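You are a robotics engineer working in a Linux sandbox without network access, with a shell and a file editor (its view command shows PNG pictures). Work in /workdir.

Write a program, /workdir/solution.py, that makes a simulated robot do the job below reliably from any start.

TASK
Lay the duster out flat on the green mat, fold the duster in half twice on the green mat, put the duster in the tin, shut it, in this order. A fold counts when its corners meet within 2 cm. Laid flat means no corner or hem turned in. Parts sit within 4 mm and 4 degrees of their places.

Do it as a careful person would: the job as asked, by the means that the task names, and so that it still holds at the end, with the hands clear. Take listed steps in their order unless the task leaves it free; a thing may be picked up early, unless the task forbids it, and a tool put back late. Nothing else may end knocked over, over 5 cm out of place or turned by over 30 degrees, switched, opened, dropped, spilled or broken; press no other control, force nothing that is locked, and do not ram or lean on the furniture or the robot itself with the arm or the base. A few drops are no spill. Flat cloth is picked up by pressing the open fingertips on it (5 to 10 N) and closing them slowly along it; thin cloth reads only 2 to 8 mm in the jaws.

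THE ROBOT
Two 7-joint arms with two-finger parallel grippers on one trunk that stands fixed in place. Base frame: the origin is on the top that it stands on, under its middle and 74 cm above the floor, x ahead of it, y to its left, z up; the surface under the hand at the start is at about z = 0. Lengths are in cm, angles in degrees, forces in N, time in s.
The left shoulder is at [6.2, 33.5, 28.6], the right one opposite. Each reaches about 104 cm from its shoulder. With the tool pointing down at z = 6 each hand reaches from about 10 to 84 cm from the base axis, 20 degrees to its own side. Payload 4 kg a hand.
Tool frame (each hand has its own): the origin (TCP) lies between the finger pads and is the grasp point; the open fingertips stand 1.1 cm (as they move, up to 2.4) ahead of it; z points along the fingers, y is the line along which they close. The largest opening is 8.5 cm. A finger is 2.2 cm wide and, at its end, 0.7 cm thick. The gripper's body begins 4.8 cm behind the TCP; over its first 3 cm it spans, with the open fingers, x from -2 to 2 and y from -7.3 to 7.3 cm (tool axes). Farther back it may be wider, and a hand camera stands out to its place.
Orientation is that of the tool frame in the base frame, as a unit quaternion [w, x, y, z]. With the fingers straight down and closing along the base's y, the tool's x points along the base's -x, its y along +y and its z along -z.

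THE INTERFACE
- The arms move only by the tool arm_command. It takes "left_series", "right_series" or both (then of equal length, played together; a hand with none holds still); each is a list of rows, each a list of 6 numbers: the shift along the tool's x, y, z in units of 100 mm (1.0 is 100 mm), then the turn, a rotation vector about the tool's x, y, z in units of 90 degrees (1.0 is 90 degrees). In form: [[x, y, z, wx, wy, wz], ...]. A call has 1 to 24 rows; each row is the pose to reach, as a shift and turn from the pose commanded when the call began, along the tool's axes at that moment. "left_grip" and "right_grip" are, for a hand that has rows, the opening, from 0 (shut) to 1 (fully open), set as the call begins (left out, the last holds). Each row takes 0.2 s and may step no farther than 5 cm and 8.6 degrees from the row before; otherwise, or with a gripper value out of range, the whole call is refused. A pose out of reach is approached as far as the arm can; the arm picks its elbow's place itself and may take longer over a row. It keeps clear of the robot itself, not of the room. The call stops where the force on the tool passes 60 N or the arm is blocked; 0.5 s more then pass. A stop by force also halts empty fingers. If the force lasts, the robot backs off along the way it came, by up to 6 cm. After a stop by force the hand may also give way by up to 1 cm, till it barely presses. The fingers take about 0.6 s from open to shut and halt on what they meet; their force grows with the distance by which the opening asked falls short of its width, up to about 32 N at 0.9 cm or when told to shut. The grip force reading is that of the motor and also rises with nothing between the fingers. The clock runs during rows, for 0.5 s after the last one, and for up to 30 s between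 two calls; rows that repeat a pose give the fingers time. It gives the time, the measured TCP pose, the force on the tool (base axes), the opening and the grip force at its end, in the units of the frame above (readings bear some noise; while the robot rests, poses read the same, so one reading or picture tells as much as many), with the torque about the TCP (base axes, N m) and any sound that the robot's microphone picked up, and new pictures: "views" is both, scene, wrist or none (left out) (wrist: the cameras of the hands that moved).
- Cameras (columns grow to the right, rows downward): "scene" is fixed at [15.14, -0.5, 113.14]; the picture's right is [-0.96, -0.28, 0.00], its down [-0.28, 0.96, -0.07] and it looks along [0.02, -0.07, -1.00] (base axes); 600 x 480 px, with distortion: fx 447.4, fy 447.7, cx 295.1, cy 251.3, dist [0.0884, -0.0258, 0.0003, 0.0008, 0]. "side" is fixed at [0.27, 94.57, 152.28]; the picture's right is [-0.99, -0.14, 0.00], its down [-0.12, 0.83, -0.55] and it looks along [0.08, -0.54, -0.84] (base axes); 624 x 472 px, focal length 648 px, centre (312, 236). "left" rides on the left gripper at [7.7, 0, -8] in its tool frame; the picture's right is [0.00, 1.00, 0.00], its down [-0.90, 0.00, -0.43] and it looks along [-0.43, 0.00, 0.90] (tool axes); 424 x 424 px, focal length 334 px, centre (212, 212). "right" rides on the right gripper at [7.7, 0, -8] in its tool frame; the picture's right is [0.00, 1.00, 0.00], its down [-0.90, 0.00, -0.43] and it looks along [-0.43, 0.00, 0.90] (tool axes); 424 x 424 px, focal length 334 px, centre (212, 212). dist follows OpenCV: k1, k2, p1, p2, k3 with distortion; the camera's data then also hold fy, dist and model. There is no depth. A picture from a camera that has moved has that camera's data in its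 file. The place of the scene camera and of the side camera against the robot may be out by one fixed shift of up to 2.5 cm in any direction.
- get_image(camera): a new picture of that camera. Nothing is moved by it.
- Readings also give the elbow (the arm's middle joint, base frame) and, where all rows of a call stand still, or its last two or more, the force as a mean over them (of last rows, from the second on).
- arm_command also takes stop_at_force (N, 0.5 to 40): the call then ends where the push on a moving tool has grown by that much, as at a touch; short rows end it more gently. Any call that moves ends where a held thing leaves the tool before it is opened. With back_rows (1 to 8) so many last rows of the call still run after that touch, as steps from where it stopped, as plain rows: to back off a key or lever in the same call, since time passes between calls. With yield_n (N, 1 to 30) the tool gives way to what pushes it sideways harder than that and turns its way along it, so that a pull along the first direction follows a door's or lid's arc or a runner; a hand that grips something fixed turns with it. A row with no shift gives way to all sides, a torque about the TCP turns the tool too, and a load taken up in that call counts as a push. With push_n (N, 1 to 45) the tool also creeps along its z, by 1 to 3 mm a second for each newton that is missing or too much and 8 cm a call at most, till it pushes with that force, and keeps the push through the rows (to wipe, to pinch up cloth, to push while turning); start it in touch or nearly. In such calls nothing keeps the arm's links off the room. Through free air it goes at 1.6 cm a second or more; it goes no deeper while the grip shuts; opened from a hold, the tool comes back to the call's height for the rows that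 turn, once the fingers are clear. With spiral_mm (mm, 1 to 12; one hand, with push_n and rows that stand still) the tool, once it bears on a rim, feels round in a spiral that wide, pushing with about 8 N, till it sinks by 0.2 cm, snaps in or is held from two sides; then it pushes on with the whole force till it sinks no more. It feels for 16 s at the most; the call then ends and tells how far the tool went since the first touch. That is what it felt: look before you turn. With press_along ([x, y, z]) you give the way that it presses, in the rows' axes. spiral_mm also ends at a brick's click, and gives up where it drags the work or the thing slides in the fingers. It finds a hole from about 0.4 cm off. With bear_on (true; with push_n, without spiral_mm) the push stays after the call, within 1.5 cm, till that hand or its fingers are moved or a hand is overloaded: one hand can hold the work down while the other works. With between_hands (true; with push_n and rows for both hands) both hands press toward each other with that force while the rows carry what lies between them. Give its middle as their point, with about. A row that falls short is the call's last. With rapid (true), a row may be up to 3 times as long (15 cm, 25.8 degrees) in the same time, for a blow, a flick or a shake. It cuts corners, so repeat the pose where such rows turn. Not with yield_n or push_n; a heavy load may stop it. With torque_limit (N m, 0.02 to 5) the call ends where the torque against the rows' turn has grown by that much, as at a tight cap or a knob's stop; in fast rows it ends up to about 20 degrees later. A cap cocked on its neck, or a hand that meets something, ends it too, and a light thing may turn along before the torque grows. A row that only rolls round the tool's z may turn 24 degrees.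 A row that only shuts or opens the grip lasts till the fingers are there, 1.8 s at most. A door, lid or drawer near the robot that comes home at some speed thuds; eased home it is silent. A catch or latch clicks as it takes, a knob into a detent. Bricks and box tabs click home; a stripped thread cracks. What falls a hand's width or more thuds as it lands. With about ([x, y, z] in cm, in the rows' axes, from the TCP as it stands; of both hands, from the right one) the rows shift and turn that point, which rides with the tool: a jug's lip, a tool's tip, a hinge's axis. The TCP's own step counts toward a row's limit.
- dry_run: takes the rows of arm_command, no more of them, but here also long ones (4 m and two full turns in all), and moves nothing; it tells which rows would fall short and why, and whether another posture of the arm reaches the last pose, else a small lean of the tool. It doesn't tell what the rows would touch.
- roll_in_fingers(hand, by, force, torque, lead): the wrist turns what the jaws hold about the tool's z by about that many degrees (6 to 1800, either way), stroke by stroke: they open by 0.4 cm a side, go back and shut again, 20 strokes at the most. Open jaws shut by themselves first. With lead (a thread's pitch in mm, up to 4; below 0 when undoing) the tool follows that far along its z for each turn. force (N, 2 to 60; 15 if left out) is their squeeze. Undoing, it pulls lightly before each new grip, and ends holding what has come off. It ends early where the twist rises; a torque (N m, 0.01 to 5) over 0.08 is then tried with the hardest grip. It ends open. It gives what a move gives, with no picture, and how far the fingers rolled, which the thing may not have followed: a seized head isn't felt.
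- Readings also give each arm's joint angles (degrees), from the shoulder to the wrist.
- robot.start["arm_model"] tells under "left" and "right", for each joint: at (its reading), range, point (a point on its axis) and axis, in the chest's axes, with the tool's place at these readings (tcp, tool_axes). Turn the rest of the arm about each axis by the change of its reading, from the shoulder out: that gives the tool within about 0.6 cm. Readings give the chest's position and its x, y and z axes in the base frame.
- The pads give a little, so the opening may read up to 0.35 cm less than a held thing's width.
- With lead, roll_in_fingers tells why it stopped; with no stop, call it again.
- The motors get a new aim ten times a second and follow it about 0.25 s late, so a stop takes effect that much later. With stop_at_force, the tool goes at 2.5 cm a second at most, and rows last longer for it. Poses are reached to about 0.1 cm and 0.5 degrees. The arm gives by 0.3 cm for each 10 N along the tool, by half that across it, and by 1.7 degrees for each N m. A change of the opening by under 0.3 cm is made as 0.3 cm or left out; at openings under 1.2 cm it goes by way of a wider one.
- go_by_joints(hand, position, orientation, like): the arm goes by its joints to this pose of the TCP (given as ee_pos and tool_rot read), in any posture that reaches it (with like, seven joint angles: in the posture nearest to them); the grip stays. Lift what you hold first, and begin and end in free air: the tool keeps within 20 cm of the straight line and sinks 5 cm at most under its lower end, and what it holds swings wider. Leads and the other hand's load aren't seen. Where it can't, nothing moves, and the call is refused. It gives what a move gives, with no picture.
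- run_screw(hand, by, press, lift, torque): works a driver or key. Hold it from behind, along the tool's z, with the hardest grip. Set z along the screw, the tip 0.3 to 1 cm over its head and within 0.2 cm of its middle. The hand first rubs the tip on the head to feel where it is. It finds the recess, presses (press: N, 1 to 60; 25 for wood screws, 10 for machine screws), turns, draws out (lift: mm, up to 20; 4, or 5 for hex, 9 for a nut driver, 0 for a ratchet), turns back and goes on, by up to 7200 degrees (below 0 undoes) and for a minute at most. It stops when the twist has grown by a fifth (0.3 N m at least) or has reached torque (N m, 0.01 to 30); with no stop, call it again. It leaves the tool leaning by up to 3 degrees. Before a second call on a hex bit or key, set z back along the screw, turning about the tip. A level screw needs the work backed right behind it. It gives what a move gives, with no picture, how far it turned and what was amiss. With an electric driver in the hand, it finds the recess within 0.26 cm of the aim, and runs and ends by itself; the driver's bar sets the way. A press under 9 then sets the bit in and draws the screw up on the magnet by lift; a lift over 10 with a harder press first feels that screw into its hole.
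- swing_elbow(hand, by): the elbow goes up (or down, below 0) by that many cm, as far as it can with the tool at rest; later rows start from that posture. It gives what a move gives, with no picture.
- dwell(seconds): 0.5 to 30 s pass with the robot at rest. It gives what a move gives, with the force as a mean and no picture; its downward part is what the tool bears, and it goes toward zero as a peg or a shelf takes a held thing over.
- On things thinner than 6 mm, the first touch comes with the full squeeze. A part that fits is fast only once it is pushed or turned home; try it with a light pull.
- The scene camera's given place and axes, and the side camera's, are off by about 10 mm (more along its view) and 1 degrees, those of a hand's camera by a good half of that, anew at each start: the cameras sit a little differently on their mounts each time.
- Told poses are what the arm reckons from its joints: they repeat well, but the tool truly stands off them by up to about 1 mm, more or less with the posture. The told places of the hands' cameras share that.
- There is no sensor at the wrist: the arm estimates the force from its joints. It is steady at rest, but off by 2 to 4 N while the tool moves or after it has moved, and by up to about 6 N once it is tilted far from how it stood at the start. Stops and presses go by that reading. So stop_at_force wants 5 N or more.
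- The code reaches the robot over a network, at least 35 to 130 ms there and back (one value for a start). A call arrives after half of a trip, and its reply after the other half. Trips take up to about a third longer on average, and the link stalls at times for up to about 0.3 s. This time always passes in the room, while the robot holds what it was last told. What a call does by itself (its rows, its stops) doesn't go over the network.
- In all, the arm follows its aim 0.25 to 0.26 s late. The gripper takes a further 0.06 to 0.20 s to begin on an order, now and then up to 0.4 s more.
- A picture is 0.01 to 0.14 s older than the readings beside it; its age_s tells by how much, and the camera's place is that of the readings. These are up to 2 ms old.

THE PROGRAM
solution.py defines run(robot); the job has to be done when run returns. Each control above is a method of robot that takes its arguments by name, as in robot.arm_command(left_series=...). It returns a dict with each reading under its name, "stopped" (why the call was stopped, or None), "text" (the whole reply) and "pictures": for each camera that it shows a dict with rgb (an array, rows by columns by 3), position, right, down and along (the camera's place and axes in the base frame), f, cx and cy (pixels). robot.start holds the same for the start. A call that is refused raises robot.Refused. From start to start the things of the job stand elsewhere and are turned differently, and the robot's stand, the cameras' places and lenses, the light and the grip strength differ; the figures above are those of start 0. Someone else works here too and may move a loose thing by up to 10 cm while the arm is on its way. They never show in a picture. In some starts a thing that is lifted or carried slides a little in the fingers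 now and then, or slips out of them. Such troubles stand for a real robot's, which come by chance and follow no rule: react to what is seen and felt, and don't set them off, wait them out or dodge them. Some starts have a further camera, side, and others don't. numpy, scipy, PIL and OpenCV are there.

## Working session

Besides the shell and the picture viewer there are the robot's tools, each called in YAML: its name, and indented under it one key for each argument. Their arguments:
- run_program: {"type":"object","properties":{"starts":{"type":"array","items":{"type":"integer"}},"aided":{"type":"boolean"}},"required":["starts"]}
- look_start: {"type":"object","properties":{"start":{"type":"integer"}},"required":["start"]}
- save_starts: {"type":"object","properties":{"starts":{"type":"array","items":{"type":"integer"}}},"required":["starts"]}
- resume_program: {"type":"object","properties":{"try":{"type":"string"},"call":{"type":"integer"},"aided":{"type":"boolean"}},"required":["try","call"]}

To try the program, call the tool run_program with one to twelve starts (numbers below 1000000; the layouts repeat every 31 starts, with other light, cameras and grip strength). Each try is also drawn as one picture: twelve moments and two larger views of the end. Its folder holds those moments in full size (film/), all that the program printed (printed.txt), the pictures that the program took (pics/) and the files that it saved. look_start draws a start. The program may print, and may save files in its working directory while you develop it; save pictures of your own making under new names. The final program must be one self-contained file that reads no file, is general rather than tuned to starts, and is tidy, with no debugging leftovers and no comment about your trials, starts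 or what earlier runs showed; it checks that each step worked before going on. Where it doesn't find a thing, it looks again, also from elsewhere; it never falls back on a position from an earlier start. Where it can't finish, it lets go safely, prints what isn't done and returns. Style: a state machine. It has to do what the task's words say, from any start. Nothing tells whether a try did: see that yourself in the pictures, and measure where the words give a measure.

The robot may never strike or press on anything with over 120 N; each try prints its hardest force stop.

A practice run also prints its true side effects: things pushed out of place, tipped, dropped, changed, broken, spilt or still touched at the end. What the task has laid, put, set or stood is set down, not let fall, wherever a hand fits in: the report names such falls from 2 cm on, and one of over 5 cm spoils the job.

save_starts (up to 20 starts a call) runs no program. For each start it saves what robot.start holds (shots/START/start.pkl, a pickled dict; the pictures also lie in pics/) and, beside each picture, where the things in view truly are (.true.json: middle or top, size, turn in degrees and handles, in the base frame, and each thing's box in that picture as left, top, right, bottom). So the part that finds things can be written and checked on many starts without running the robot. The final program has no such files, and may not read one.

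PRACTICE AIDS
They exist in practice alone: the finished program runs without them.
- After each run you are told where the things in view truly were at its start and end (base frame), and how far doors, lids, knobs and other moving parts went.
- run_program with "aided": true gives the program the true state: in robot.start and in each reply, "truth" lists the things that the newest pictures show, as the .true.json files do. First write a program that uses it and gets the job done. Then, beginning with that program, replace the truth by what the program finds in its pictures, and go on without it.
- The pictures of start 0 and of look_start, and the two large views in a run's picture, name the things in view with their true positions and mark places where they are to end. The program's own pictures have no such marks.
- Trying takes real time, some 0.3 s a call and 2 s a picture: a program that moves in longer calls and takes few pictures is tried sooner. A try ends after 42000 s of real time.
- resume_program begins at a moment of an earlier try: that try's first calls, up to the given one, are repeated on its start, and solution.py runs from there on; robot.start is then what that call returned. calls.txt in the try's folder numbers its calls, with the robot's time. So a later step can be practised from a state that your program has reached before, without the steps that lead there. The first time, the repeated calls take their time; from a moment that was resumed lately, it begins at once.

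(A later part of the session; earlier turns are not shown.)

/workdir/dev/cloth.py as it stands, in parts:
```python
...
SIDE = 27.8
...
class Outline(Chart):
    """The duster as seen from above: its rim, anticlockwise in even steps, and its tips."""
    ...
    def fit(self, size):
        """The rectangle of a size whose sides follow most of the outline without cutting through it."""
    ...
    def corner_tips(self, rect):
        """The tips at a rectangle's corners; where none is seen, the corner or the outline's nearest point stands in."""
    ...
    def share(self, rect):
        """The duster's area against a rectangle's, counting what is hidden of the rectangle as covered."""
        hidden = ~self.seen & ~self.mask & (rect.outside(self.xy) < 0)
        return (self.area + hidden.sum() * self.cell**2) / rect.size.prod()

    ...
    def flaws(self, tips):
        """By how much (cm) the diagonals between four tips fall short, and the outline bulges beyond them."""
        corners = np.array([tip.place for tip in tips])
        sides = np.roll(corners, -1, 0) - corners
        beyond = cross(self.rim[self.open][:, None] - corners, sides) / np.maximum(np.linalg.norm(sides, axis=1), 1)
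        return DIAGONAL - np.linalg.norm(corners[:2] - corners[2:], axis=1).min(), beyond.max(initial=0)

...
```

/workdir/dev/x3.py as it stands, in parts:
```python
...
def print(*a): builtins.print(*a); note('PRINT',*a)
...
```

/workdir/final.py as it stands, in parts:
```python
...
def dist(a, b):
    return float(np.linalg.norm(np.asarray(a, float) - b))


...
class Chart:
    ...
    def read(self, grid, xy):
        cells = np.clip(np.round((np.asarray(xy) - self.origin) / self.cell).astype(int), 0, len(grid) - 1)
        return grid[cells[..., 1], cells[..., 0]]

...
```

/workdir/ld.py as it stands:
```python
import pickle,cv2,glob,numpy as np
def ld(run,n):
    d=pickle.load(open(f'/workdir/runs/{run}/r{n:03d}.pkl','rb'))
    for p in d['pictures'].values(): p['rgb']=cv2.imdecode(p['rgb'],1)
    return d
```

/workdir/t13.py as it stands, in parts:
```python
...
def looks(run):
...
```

View /workdir/m.png

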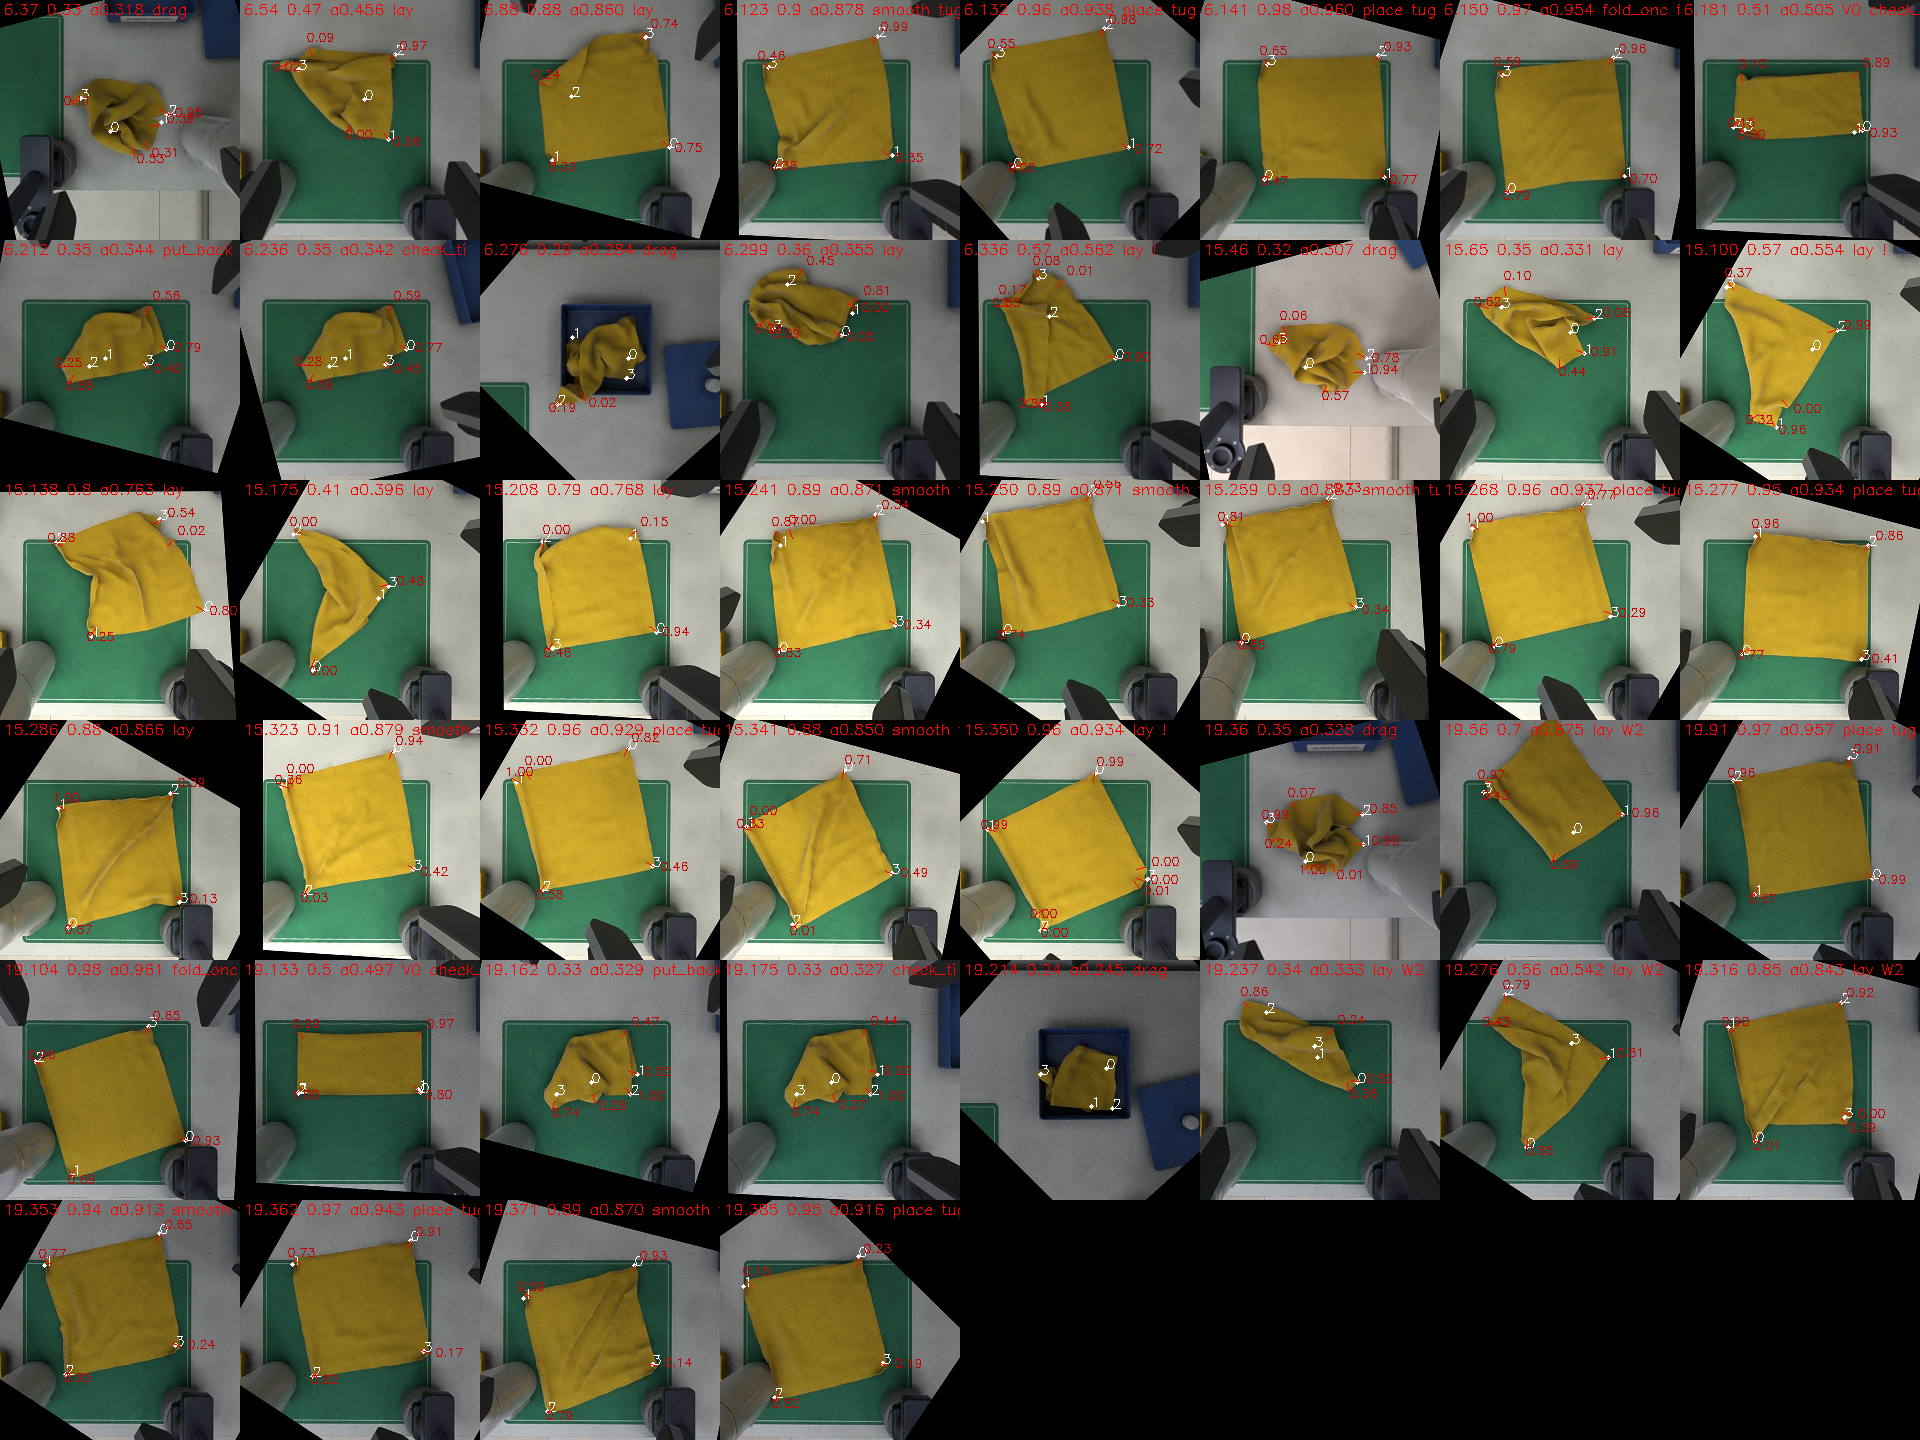

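```bash
cd /workdir && cat t13.py t14.py off.py | cut -c1-260
```

```text
from off import *
import pickle,os
def looks(run):
    st=pickle.load(open(sorted(glob.glob(f'runs/{run}/state*.pk'))[-1],'rb')); n=0; pics=[]
    for l in open(f'runs/{run}/log.txt'):
        m=re.match(r'(\d+) \w+ t=',l)
        if m:
            n=int(m[1])
            if "'wrist'" in l: pics.append(n)
        if l.startswith('STATE'): pics=[]
        if l.startswith('== find_duster'):
            S=[]
            for k in pics[-3:]:
                d=ld(run,k); r=R0(); r.start=d; a=Arms(r); e=Eyes.__new__(Eyes); e.arms=a; c=[k for k in d['pictures'] if k in HANDS][0]; p=d['pictures'][c]
                s=Sight(p,st['gains'][c],st['fixes'][c],e.hiding(c),a.width(c)); s.rgb=p['rgb']; S.append(s)
            t={t['name']:t for t in d.get('truth',[])}.get('duster')
            yield pics[-1],S,t
if __name__=='__main__':
  rows=[];ims=[]
  for run in sorted(glob.glob('runs/029_start*')):
    run=run[5:]
    for n,S,t in looks(run):
        if not t or t['lies_open']<0.92: continue
        o=Outline(S,t['centre'][:2],30); sh=o.fit((SIDE,SIDE)); tips=o.corner_tips(sh); P=np.array([x.place for x in tips])
        bulge=max(-cv2.pointPolygonTest(np.float32(P),tuple(map(float,p)),True) for p in o.rim[o.open][::3])
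        C=np.array(t['own_corners']); d=lambda P:np.array([dist(P[0][:2],P[2][:2]),dist(P[1][:2],P[3][:2])])
        sides=np.linalg.norm(P-np.roll(P,1,0),axis=1)
        rows.append((t['lies_open'],f"{run[9:]}.{n} sh {o.area/SIDE**2:.3f} short {o.misfit(sh)[0]:.1f} bulge {bulge:.1f} diag {np.sort(d(P)).round(1)} side {sides.min():.1f} true {np.sort(d(C)).round(1)} z{C[:,2].max()} top {t['top_z']} shows {sum(o.shows(p,2
  for r in sorted(rows)[::-1]: print(*r)
from t13 import *
ims=[]
for a in sys.argv[1:]:
    run,ns=a.split(':'); ns=[int(x) for x in ns.split(',')]
    for n,S,t in looks(run):
        if n not in ns: continue
        C=np.array(t['own_corners']); s=S[-1]
        for i,c in enumerate(C):
            u,v=s.pixels(np.array([[c[0],c[1],0.3]]))[0]
            M=np.float32([[4,0,120-4*u],[0,4,120-4*v]]); im=cv2.warpAffine(s.rgb[:,:,::-1],M,(240,240),flags=cv2.INTER_CUBIC)
            U,V=s.pixels(c[None])[0]; cv2.circle(im,(int(120+4*(U-u)),int(120+4*(V-v))),2,(255,255,255),-1)
            cv2.putText(im,f'{run[9:]}.{n} c{i} z{c[2]} r{dist(c[:2],t["centre"][:2]):.1f}',(3,14),0,.5,(0,0,255),1); ims.append(im)
show(ims,8)
import glob,re,sys,time
from ld import *
exec(''.join(open(f'/workdir/dev/{n}.py').read() for n in ('core','sight','cloth','arms','eyes')))
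class R0: pass
def nums(run): return sorted(int(f[-7:-4]) for f in glob.glob(f'/workdir/runs/{run}/r*.pkl'))
def replay(run,fixes=None,only=None):
    r=R0(); r.start=ld(run,0); a=Arms(r); e=Eyes(r,a); out={}
    if fixes: e.fixes.update(fixes)
    if r.start['time']>1:
        import pickle; e.gains=pickle.load(open(f'/workdir/cal{run.split("start")[1]}.pkl','rb'))[0]
    for n in nums(run)[1:]:
        if only and n not in only: continue
        d=ld(run,n)
        if 'left_ee_pos' in d: a.reading=d
        for c,p in d['pictures'].items():
            s=Sight(p,e.gains[c],e.fixes[c],e.hiding(c),a.width(c) if c in HANDS else None); s.rgb=p['rgb']; s.cam=c; s.truth={t['name']:t for t in d.get('truth',[])}; s.n=n
            out[n,c]=s
    return out,{t['name']:t for t in r.start.get('truth',[])}
def calib(run):
    S,T=replay(run); L=list(S.values())
    ch=Chart([L[2],L[5]],'green',(15,15),40,0.4).keep_largest(1.5); m0=bounding(ch.rim,0.2)
    mat,fx=calibrate([(s.cam,s) for s in L[1:8]],m0)
    for s in L[1:]: s.correct(fx[s.cam])
    return L,T
def topdown(s,ch,z=0.3):
    at=s.pixels(np.dstack([ch.xy,np.full(ch.xy.shape[:2],z)])).astype(np.float32)
    return cv2.remap(s.rgb[:,:,::-1],at,None,cv2.INTER_CUBIC)
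def px(ch,p): return tuple(int(v) for v in np.round((np.asarray(p)[:2]-ch.origin)/ch.cell))
def show(ims,cols):
    ims=[np.ascontiguousarray(i) for i in ims]
    while len(ims)%cols: ims.append(0*ims[0])
    cv2.imwrite('/workdir/m.png',np.vstack([np.hstack(ims[i:i+cols]) for i in range(0,len(ims),cols)]))
def upright(im): return np.ascontiguousarray(im.transpose(1,0,2)[::-1,::-1])
def draw(s,o,c=None,label='',size=530):
    im=upright(topdown(s,o)); k=size/len(im); im=cv2.resize(im,(size,size),interpolation=cv2.INTER_CUBIC)
    P=lambda p:tuple(int(v) for v in (size-(np.asarray(p)[:2]-o.origin)/o.cell*k-k/2)[::-1])
    for p,op in zip(o.rim[::3],o.open[::3]): cv2.circle(im,P(p),0,(255,0,0) if op else (0,0,255),-1)
    if c is not None:
        for i,p in enumerate(c): cv2.circle(im,P(p),2,(255,255,255),-1);cv2.putText(im,str(i),P(p),0,.45,(255,255,255),1)
    for t in o.tips:
        cv2.line(im,P(t.place),P(t.place+2*unit(t.inward)),(0,0,255),1); cv2.putText(im,f'{t.quality:.2f}',P(t.place-1.5*unit(t.inward)),0,.4,(0,0,200),1)
    cv2.putText(im,label,(3,14),0,.5,(0,0,255),1)
    return im
```

```bash
cd /workdir && cat > t15.py <<'E'
# flat states of a run index: truth vs measured
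from t13 import *
idx=sys.argv[1]; lo=float(sys.argv[2]) if len(sys.argv)>2 else .92
for run in sorted(glob.glob(f'runs/{idx}_start*'),key=lambda s:int(s.split('start')[1])):
    run=run[5:]; L=open(f'runs/{run}/log.txt').read().split('\n'); acts={}; n=0; cur=None
    for l in L:
        m=re.match(r'(\d+) \w+ t=',l)
        if m and "'wrist'" in l: n=int(m[1])
        if l.startswith('== find_duster'): cur=n; acts[cur]=[]
        if cur and re.match(r'>> (drag|lay|smooth|place|W\d|\w*wipe|iron|peel)|STATE fold_once',l): acts[cur].append(l.split()[1])
    for n,S,t in looks(run):
        if not t or t['lies_open']<lo: continue
        o=Outline(S,t['centre'][:2],30); sh=o.fit((SIDE,SIDE)); tips=o.corner_tips(sh); sl,bu=o.flaws(tips)
        C=np.array(t['own_corners']); d=np.sort([dist(C[0,:2],C[2,:2]),dist(C[1,:2],C[3,:2])]); sides=np.linalg.norm((C-np.roll(C,1,0))[:,:2],axis=1)
        print(f"{run[9:]}.{n} {t['lies_open']} d{d.round(1)} s{sides.min():.1f} z{C[:,2]} top{t['top_z']} | sh {o.share(sh):.3f} slack {sl:.1f} bulge {bu:.1f} q{[round(float(x.quality),1) for x in tips]}",*acts.get(n,[]))
E
python3 t15.py 030 0.94
```

```text
0.97 0.98 d[35.2 38.2] s25.6 z[0.3 1.9 1.4 2.5] top2.5 | sh 0.973 slack 2.6 bulge 1.4 q[1.0, 0.4, 0.9, 0.0] lay
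0.168 0.95 d[32.4 37.3] s24.0 z[1.2 0.5 0.3 0.3] top2.1 | sh 0.947 slack 4.7 bulge 2.2 q[0.3, 0.2, 0.0, 0.0] lay
0.203 0.94 d[33.1 36.8] s23.3 z[1.2 0.5 0.3 0.9] top2.0 | sh 0.936 slack 3.8 bulge 2.6 q[0.8, 0.1, 0.9, 0.1] lay
0.238 0.96 d[33.3 37.3] s24.1 z[0.3 1.3 1.5 2.2] top2.2 | sh 0.952 slack 3.5 bulge 1.8 q[0.5, 0.7, 0.0, 0.7] lay
1.92 0.97 d[37.2 38.1] s25.9 z[0.4 1.4 1.3 0.9] top1.9 | sh 0.965 slack 1.1 bulge 1.0 q[1.0, 0.9, 0.9, 0.2] place
1.105 0.98 d[36.7 38. ] s25.9 z[0.4 1.7 1.2 0.9] top2.0 | sh 0.974 slack 2.0 bulge 1.2 q[1.0, 0.3, 0.0, 0.1] smooth
1.114 0.99 d[36.9 38.1] s26.2 z[0.4 1.8 1.3 0.3] top1.8 | sh 0.984 slack 1.6 bulge 1.6 q[0.4, 0.0, 0.1, 1.0] lay W2
1.150 0.97 d[37.6 37.9] s25.3 z[0.3 0.1 0.9 1.2] top1.5 | sh 0.960 slack 1.2 bulge 0.4 q[1.0, 0.4, 1.0, 0.8] place
1.163 0.97 d[37.7 38. ] s25.9 z[0.3 0.3 0.7 1.2] top1.5 | sh 0.965 slack 1.2 bulge 0.6 q[1.0, 0.5, 0.0, 0.9] fold_once
2.116 0.96 d[37.8 38.4] s26.7 z[0.3 1.6 1.2 1.1] top1.7 | sh 0.941 slack 1.1 bulge 0.6 q[1.0, 1.0, 1.0, 1.0] smooth
2.126 0.96 d[37.9 38.3] s26.5 z[0.3 1.6 1.3 1.1] top1.6 | sh 0.945 slack 0.8 bulge 0.4 q[1.0, 0.8, 1.0, 1.0] lay W3
2.161 0.99 d[38.3 39.1] s27.1 z[1.5 0.1 0.3 0.8] top1.5 | sh 0.967 slack 0.8 bulge 0.4 q[1.0, 1.0, 0.9, 0.8] place
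2.170 0.98 d[37.8 39. ] s26.8 z[1.5 0.1 0.7 0.8] top1.5 | sh 0.964 slack 1.0 bulge 0.4 q[1.0, 1.0, 0.9, 0.9] place
2.179 1.0 d[38.1 39. ] s26.8 z[1.5 0.1 0.6 0.8] top1.5 | sh 0.972 slack 0.7 bulge 0.6 q[1.0, 1.0, 0.9, 0.8] fold_once
3.134 0.94 d[37.5 37.5] s25.5 z[0.3 0.4 0.5 1.4] top2.2 | sh 0.925 slack 1.8 bulge 0.5 q[0.3, 1.0, 1.0, 1.0] place
3.158 0.98 d[38.2 38.5] s26.7 z[0.3 0.4 0.9 1.5] top1.8 | sh 0.977 slack 1.1 bulge 0.4 q[0.8, 1.0, 1.0, 0.9] place
3.171 0.99 d[38.1 38.7] s26.8 z[0.3 0.5 0.9 1.5] top1.5 | sh 0.974 slack 1.0 bulge 0.6 q[1.0, 0.7, 1.0, 0.7] fold_once
4.119 0.98 d[37.7 38. ] s25.8 z[0.3 0.5 1.4 1. ] top1.7 | sh 0.972 slack 1.0 bulge 1.0 q[1.0, 1.0, 0.7, 0.6] place
4.132 0.98 d[37.8 37.9] s26.2 z[0.4 0.5 1.4 1.2] top1.8 | sh 0.975 slack 1.2 bulge 0.7 q[1.0, 0.0, 0.6, 1.0] fold_once
6.132 0.96 d[36.2 37.4] s25.2 z[0.9 0.3 0.1 1.9] top2.0 | sh 0.955 slack 1.4 bulge 1.0 q[0.6, 0.0, 0.7, 1.0] place
6.141 0.98 d[36.6 37.9] s25.2 z[0.8 0.3 0.2 1.9] top2.0 | sh 0.974 slack 1.2 bulge 1.4 q[0.7, 0.5, 0.0, 0.9] place
6.150 0.97 d[35.7 38.7] s25.3 z[0.6 0.3 0.3 1.9] top1.9 | sh 0.968 slack 2.0 bulge 1.1 q[0.6, 0.8, 0.0, 1.0] fold_once
8.108 0.99 d[37.6 38.4] s26.4 z[0.3 1.8 1.3 0.1] top1.8 | sh 0.977 slack 0.7 bulge 0.6 q[0.5, 1.0, 0.9, 1.0] place
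8.121 0.98 d[37.2 38.3] s26.2 z[0.3 1.7 1.3 0.3] top1.7 | sh 0.978 slack 1.0 bulge 0.6 q[1.0, 0.5, 0.0, 1.0] fold_once
14.123 0.98 d[38.3 38.3] s26.7 z[0.3 0.1 1.3 1.5] top1.6 | sh 0.967 slack 0.7 bulge 0.5 q[0.9, 0.9, 0.6, 1.0] place
14.132 0.98 d[38.1 38.1] s26.3 z[0.3 0.1 1.3 1.7] top1.7 | sh 0.971 slack 0.8 bulge 0.8 q[1.0, 1.0, 0.5, 1.0] place
14.143 0.98 d[38.1 38.3] s26.5 z[0.3 0.3 1.3 1.7] top1.7 | sh 0.969 slack 0.8 bulge 0.6 q[1.0, 1.0, 1.0, 0.7] fold_once
15.268 0.96 d[36.7 37.7] s25.6 z[0.8 2.4 1.4 0.3] top2.4 | sh 0.951 slack 1.4 bulge 1.1 q[1.0, 0.0, 0.3, 0.8] place
15.277 0.95 d[36.7 37.4] s25.6 z[0.8 2.5 1.6 0.3] top2.5 | sh 0.948 slack 1.1 bulge 1.2 q[0.0, 0.9, 1.0, 0.8] place
15.332 0.96 d[35.9 37.5] s25.1 z[0.3 0.3 0.4 1.3] top1.7 | sh 0.943 slack 1.3 bulge 0.8 q[0.6, 0.5, 0.8, 1.0] place
15.350 0.96 d[37.4 37.6] s25.6 z[0.4 0.9 0.5 0.6] top1.6 | sh 0.947 slack 2.3 bulge 3.0 q[0.0, 0.0, 1.0, 1.0] lay
19.91 0.97 d[37.3 38.2] s26.1 z[0.8 1.6 1.4 0.1] top1.6 | sh 0.971 slack 0.9 bulge 0.6 q[0.7, 1.0, 0.9, 1.0] place
19.104 0.98 d[37.5 38.2] s26.5 z[0.9 1.6 1.4 0.3] top1.6 | sh 0.980 slack 0.7 bulge 0.4 q[0.7, 0.0, 0.7, 1.0] fold_once
19.353 0.94 d[34.5 38.1] s25.0 z[0.1 0.8 0.3 1.9] top1.9 | sh 0.926 slack 2.7 bulge 1.2 q[1.0, 0.3, 0.7, 0.8] smooth
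19.362 0.97 d[35.5 37.7] s25.3 z[0.1 0.8 0.3 1.8] top1.8 | sh 0.957 slack 1.9 bulge 1.0 q[0.8, 0.2, 0.9, 0.7] place
19.385 0.95 d[35.7 36.9] s24.8 z[0.2 0.3 0.5 1.9] top1.9 | sh 0.956 slack 2.3 bulge 1.4 q[0.2, 0.0, 0.2, 0.3] place
23.136 0.96 d[37.9 38.5] s25.9 z[0.3 1.7 1.4 0.1] top1.7 | sh 0.957 slack 1.0 bulge 0.4 q[1.0, 0.0, 0.4, 1.0] place
23.145 0.96 d[35.7 38.4] s23.4 z[0.3 1.7 1.4 0.2] top1.9 | sh 0.951 slack 2.0 bulge 1.5 q[1.0, 1.0, 0.7, 1.0] place
23.154 0.94 d[35.7 37.6] s22.8 z[0.5 1.6 1.4 0.3] top1.7 | sh 0.938 slack 1.4 bulge 1.1 q[1.0, 1.0, 0.7, 0.9] place
23.167 0.97 d[36.1 38.7] s25.4 z[0.3 1.6 1.4 0.3] top1.6 | sh 0.961 slack 1.9 bulge 0.8 q[1.0, 1.0, 0.0, 1.0] fold_once
```

```bash
cd /workdir && python3 t14.py 030_start1:92,150 030_start2:116,161 030_start4:119 030_start8:108 030_start14:123 030_start19:91 030_start23:136 030_start0:97
```

```text
(no output)
```

View /workdir/m.png

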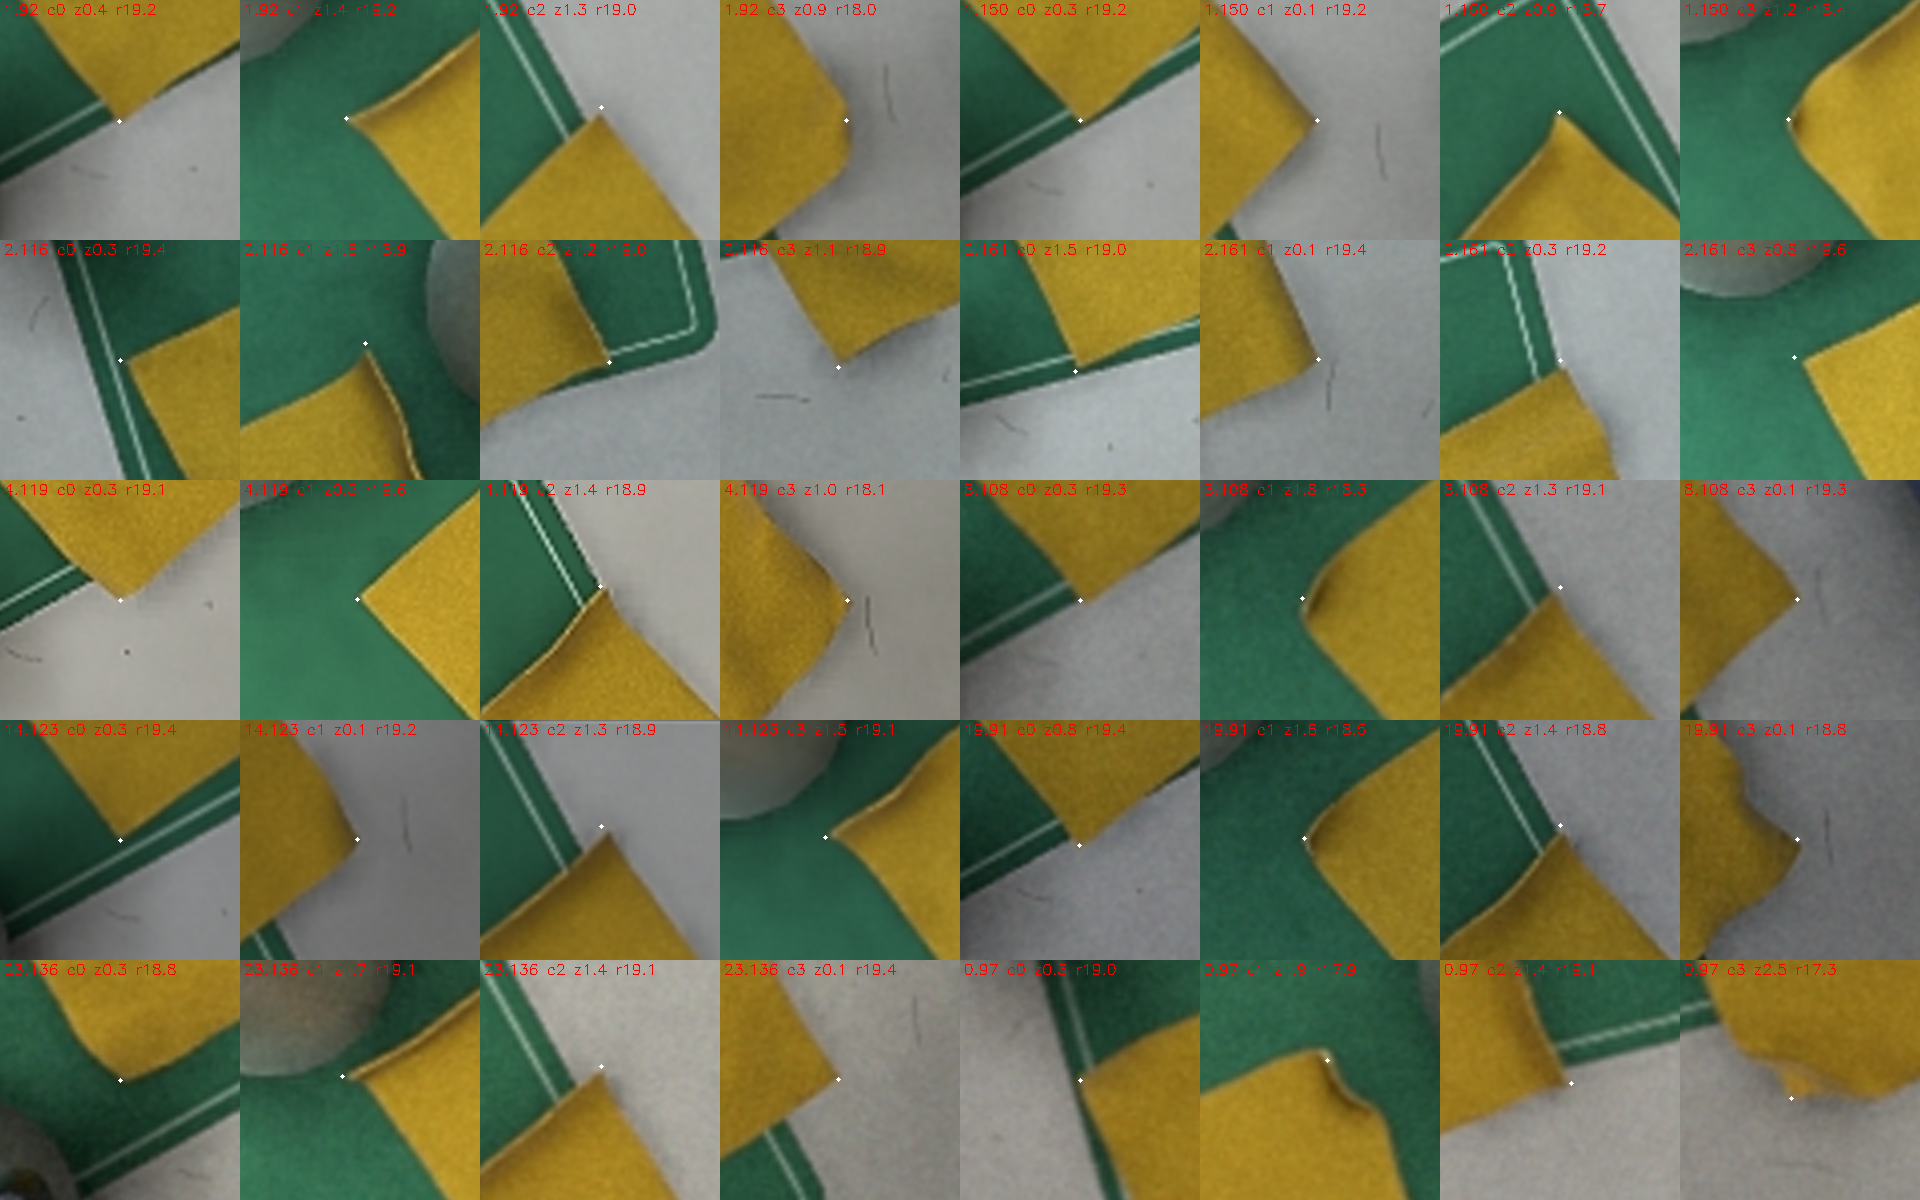

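```bash
cd /workdir && cat v.py lg.py | cut -c1-220; python3 lg.py 030_start19 76 91 | cut -c1-250
```

```text
# v.py cols H run:n:cam ...   (cam: l r s d)
import sys;from ld import *
cols,H=int(sys.argv[1]),int(sys.argv[2]);ims=[];C=dict(l='left',r='right',s='scene',d='side')
run=None
for a in sys.argv[3:]:
    if '_' in a: run=a;continue
    n=int(a.rstrip('lrsd'))
    for c in a.lstrip('0123456789'):
        im=ld(run,n)['pictures'][C[c]]['rgb'][:,:,::-1]
        im=cv2.resize(im,(int(im.shape[1]*H/im.shape[0]),H),interpolation=cv2.INTER_AREA if H<im.shape[0] else cv2.INTER_CUBIC)
        cv2.putText(im,f'{run[:3]}.{run[9:]} {n}{c}',(3,14),0,.5,(0,0,255),1);ims.append(im)
rows=[np.hstack(ims[i:i+cols]) for i in range(0,len(ims),cols)]
W=max(r.shape[1] for r in rows)
cv2.imwrite('/workdir/m.png',np.vstack([np.pad(r,((0,0),(0,W-r.shape[1]),(0,0))) for r in rows]))
# compact log: lg.py run from to
import sys,re
L=open(f'/workdir/runs/{sys.argv[1]}/log.txt').read().split('\n');a,b=int(sys.argv[2]),int(sys.argv[3]);n=0;out=''
for l in L:
    m=re.match(r'(\d+) \w+ t=(\S+) real=\d+ (\{.*?\})(.*)',l)
    if m:
        n=int(m[1])
        if a<=n<=b:
            o=re.sub(r"'views': '\w+',? ?|'position.*\]|[{}']",'',m[3]);o=re.sub(r'(\.\d\d)\d+',r'\1',o).replace('stop_at_force','saf').replace('_grip','')
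            rest=re.sub(r"stopped in .*?force on the tool ch[^\[]*",'STOP ',m[4]); rest=re.sub(r"'hardest press.*",'',rest)
            out+=f"\n{n} t{m[2]} {o} "+rest.strip()[:200]
    elif a<=n<=b:
        if re.match(r'    [lr] ',l): out+=' |'+re.sub(r',| q .*','',l.strip()) if len(sys.argv)<5 else ' |'+l.strip().replace(',','')
        elif l.startswith('  margin'): out+=' M'+l.split()[1]
        elif l.startswith('    T'): out+=' '+l.strip().replace(',','') if 'T' in __import__('os').environ else ''
        elif l.startswith('    B'): out+=' '+l.strip().replace(',','')
        else: out+='\n  # '+l[:260]
print(out)

76 t161.2   |l [45.5 15.21 7.3] F [-0.3 1.3 -0.7] w 0.24 25.8 |r [27.17 2.2 7.32] F [-0.2 0.5 -1.1] w 0.24 25.5 B tin [40.0 -21.1 2.5] -89.0 0 B tin lid [29.7 -44.0 1.8] 13.0 0 M5.5
77 t164.8   |l [38.76 4.91 36.29] F [0.1 1.0 -0.5] w 0.24 25.6 |r [16.99 -0.66 36.3] F [-0.3 0.4 0.2] w 0.24 25.8 B tin [40.0 -21.1 2.5] -89.0 0 B tin lid [29.7 -44.0 1.8] 13.0 0
  # >> stretch [Pair(c0.5 along14 {left:Tip([48.0, 15.6] 174 q0.99) right:Tip([25.5, -0.6] 78 q0.97)} {left:[46.3, 15.8, 0.3, 39.0, -1.6, -1.3] right:[25.9, 1.0, 0.3, 42.7, 1.5, 1.4]}) 27] M6.2
78 t167.9 saf: 5 STOP |l [42.21 5.71 36.25] F [-2.1 0.1 -0.9] w 0.24 26.1
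79 t169.5   |l [41.05 -5.52 32.28] F [-2.7 1.2 0.1] w 0.24 26.3 |r [15.87 -11.7 32.26] F [3.6 1.4 -0.5] w 0.24 25.2 B tin [40.0 -21.1 2.5] -89.0 0 B tin lid [29.7 -44.0 1.8] 13.0 0 M2.0
80 t172.9   |l [37.26 9.98 18.31] F [-1.8 0.1 -1.2] w 0.24 25.9 |r [12.25 3.59 18.21] F [1.7 1.8 -0.1] w 0.24 25.9
81 t176.3   |l [33.25 25.59 4.28] F [-1.7 -0.2 0.1] w 0.24 26.1 |r [8.21 19.33 4.29] F [1.9 0.1 1.1] w 0.24 25.6 B tin [40.0 -21.1 2.5] -89.0 0 B tin lid [29.7 -44.0 1.8] 13.0 0
82 t177.7 left: 0.27, right: 0.27  |l [33.31 25.54 4.32] F [-0.9 1.1 -0.6] w 2.32 0.0 |r [8.2 19.33 4.32] F [-0.6 -0.6 0.7] w 2.36 0.0 B tin [40.0 -21.1 2.5] -89.0 0 B tin lid [29.7 -44.0 1.8] 13.0 0
  # >> W2 M2.1
83 t180.3   |l [32.44 30.43 2.92] F [0.7 -0.7 0.1] w 2.32 0.0 |r [7.18 23.0 3.15] F [-1.1 -5.5 10.5] w 2.48 1.1 B tin [40.0 -21.1 2.5] -89.0 0 B tin lid [29.7 -44.0 1.8] 13.0 0
84 t182.1 push_n: 8.0  |l [32.44 30.38 2.81] F [-0.6 0.5 7.7] w 2.36 0.4 |r [7.13 23.07 3.18] F [-1.9 -3.9 8.1] w 2.44 0.7
85 t182.9   |l [32.44 30.38 2.81] F [-0.6 0.5 7.7] w 2.36 0.3 |r [7.13 23.07 3.18] F [-2.0 -3.8 8.1] w 2.44 0.3 B tin [40.0 -21.1 2.5] -89.0 0 B tin lid [29.7 -44.0 1.8] 13.0 0
86 t184.7   |l [32.39 30.39 12.49] F [0.0 0.3 -2.6] w 2.32 0.0 |r [7.54 22.92 12.89] F [-0.2 0.3 0.7] w 2.4 0.1 B tin [40.0 -21.1 2.5] -89.0 0 B tin lid [29.7 -44.0 1.8] 13.0 0
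  # STATE spread after call 86 t 184.7 M2.2
87 t191.2   |l [20.09 62.04 28.26] F [0.2 0.0 -1.4] w 2.32 0.0
88 t192.9   |r [7.61 22.6 17.56] F [-1.2 0.5 0.5] w 2.4 0.1
89 t197.6 hand: right,   |r [20.5 8.92 37.86] F [0.3 2.4 -1.3] w 2.4 0.0
90 t198.9 right: 1.0  |r [20.5 8.92 37.86] F [-0.4 1.4 -1.0] w 8.52 0.0
91 t199.7   |r [20.5 8.92 37.86] F [-0.3 1.4 -1.1] w 8.52 0.0 B tin [40.0 -21.1 2.5] -89.0 0 B tin lid [29.7 -44.0 1.8] 13.0 0
  # == find_duster [.] -> Outline(a0.957 open1.00 [Tip([38.2, 2.5] 158 q0.94) Tip([33.4, 29.1] -120 q0.98) Tip([7.1, 24.7] -37 q0.68) Tip([11.1, -2.5] 52 q0.97)])
  # == flaws [[Tip([7.1, 24.7] 324 q0.69) Tip([11.1, -2.5] 414 q0.98) Tip([38.2, 2.5] 504 q0.95) Tip([33.4, 29.1] 594 q0.99)]] -> [0.92 0.65]
  # >> place [. R([22.73, 13.2] 99.0 [27.8, 27.8] t0.0) [Tip([7.1, 24.7] 324 q0.69) Tip([11.1, -2.5] 414 q0.98) Tip([38.2, 2.5] 504 q0.95) Tip([33.4, 29.1] 594 q0.99)]]
  # == resting_place [R([22.73, 13.2] 99.0 [27.8, 27.8] t0.0) R([15.05, 16.86] -0.0 [36.7, 37.7] t0.2)] -> R([15.51, 15.95] 109.5 [27.8, 27.8] t0.0)
  # >> tug [. Tip([7.1, 24.7] 324 q0.69) [-9.4, -0.3] 10.51] M1.2
```

```bash
cd /workdir && python3 v.py 5 380 030_start19 79l 81l 82l 85l 86l 79r 81r 82r 85r 86r; python3 lg.py 030_start14 108 119 | cut -c1-200
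```

```text
108 t232.6   |l [32.42 27.76 2.77] F [0.5 0.6 3.2] w 0.24 25.4
109 t233.3   |l [32.43 27.73 3.33] F [1.5 0.3 0.1] w 0.24 25.7
  # == pinch [. left [32.5, 27.8, 0.3, 98.7, 0.3, -2.0] 4.00 7.00 None] -> True
110 t234.3   |l [32.52 27.04 7.33] F [1.2 -0.3 0.3] w 0.24 26.2 |r [34.98 4.62 7.4] F [-0.6 -1.5 0.6] w 0.24 25.8 B tin [50.5 -18.9 2.5] -135.0 0 B tin lid [23.4 -43.1 1.8] 97.0 0 M2.6
111 t239.8   |l [39.19 4.9 36.16] F [1.3 0.0 0.8] w 0.24 25.8 |r [17.1 -0.4 36.31] F [-0.7 -0.6 -1.9] w 0.24 25.9 B tin [50.5 -18.9 2.5] -135.0 0 B tin lid [23.4 -43.1 1.8] 97.0 0
  # >> stretch [Pair(c0.7 along14 {left:Tip([33.7, 29.3] -126 q0.99) right:Tip([36.4, 2.7] 150 q0.62)} {left:[32.7, 27.9, 0.3, 98.7, 0.3, -2.0] right:[34.9, 3.6, 0.3, 115.2, -0.9, 1.8]}) 27] M6.6
112 t242.5 saf: 5 STOP |l [42.02 5.54 36.13] F [0.1 -1.4 0.4] w 0.24 25.9
113 t244.2   |l [40.73 -5.51 32.27] F [0.6 0.4 0.3] w 0.24 25.5 |r [16.3 -11.51 32.34] F [0.6 -1.3 -1.6] w 0.24 25.4 B tin [50.5 -18.9 2.5] -135.0 0 B tin lid [23.4 -43.1 1.8] 97.0 0 M1.9
114 t247.6   |l [36.97 9.89 18.28] F [0.0 -1.8 0.4] w 0.24 26.2 |r [12.57 3.86 18.24] F [1.7 -0.4 0.1] w 0.24 26.1
115 t250.9   |l [33.04 25.55 4.32] F [0.8 -0.1 2.0] w 0.24 25.6 |r [8.8 19.53 4.2] F [0.2 -2.0 0.7] w 0.24 25.8 B tin [50.5 -18.9 2.5] -135.0 0 B tin lid [23.4 -43.1 1.8] 97.0 0
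116 t252.5 left: 0.27, right: 0.27  |l [33.14 25.49 4.35] F [0.4 -0.3 0.9] w 2.31 0.1 |r [8.79 19.61 4.24] F [-0.2 -3.3 1.7] w 2.31 0.1 B tin [50.5 -18.9 2.5] -135.0 0 B tin lid [23.4 -43.1 1.8] 97.0 
  # >> W3 M0.3
117 t255.8   |l [31.68 32.84 2.85] F [0.4 -0.2 1.2] w 2.31 0.1 |r [7.78 25.6 2.75] F [3.4 -7.1 5.8] w 2.48 0.7 B tin [50.5 -18.9 2.5] -135.0 0 B tin lid [23.4 -43.1 1.8] 97.0 0 M0.6
118 t256.7  ["right hand out of reach, approached as far as the arm can: row 1 (row 1: the arm would meet the robot's body; short by 0.9 cm and 3.0 degrees)"] |l [31.64 32.83 4.49] F [1.6 -1.1 0.2] w 
  # STATE spread after call 118 t 256.7 M1.8
119 t263.7   |l [19.91 62.06 28.21] F [1.5 0.2 -0.4] w 2.31 0.1 M0.1
```

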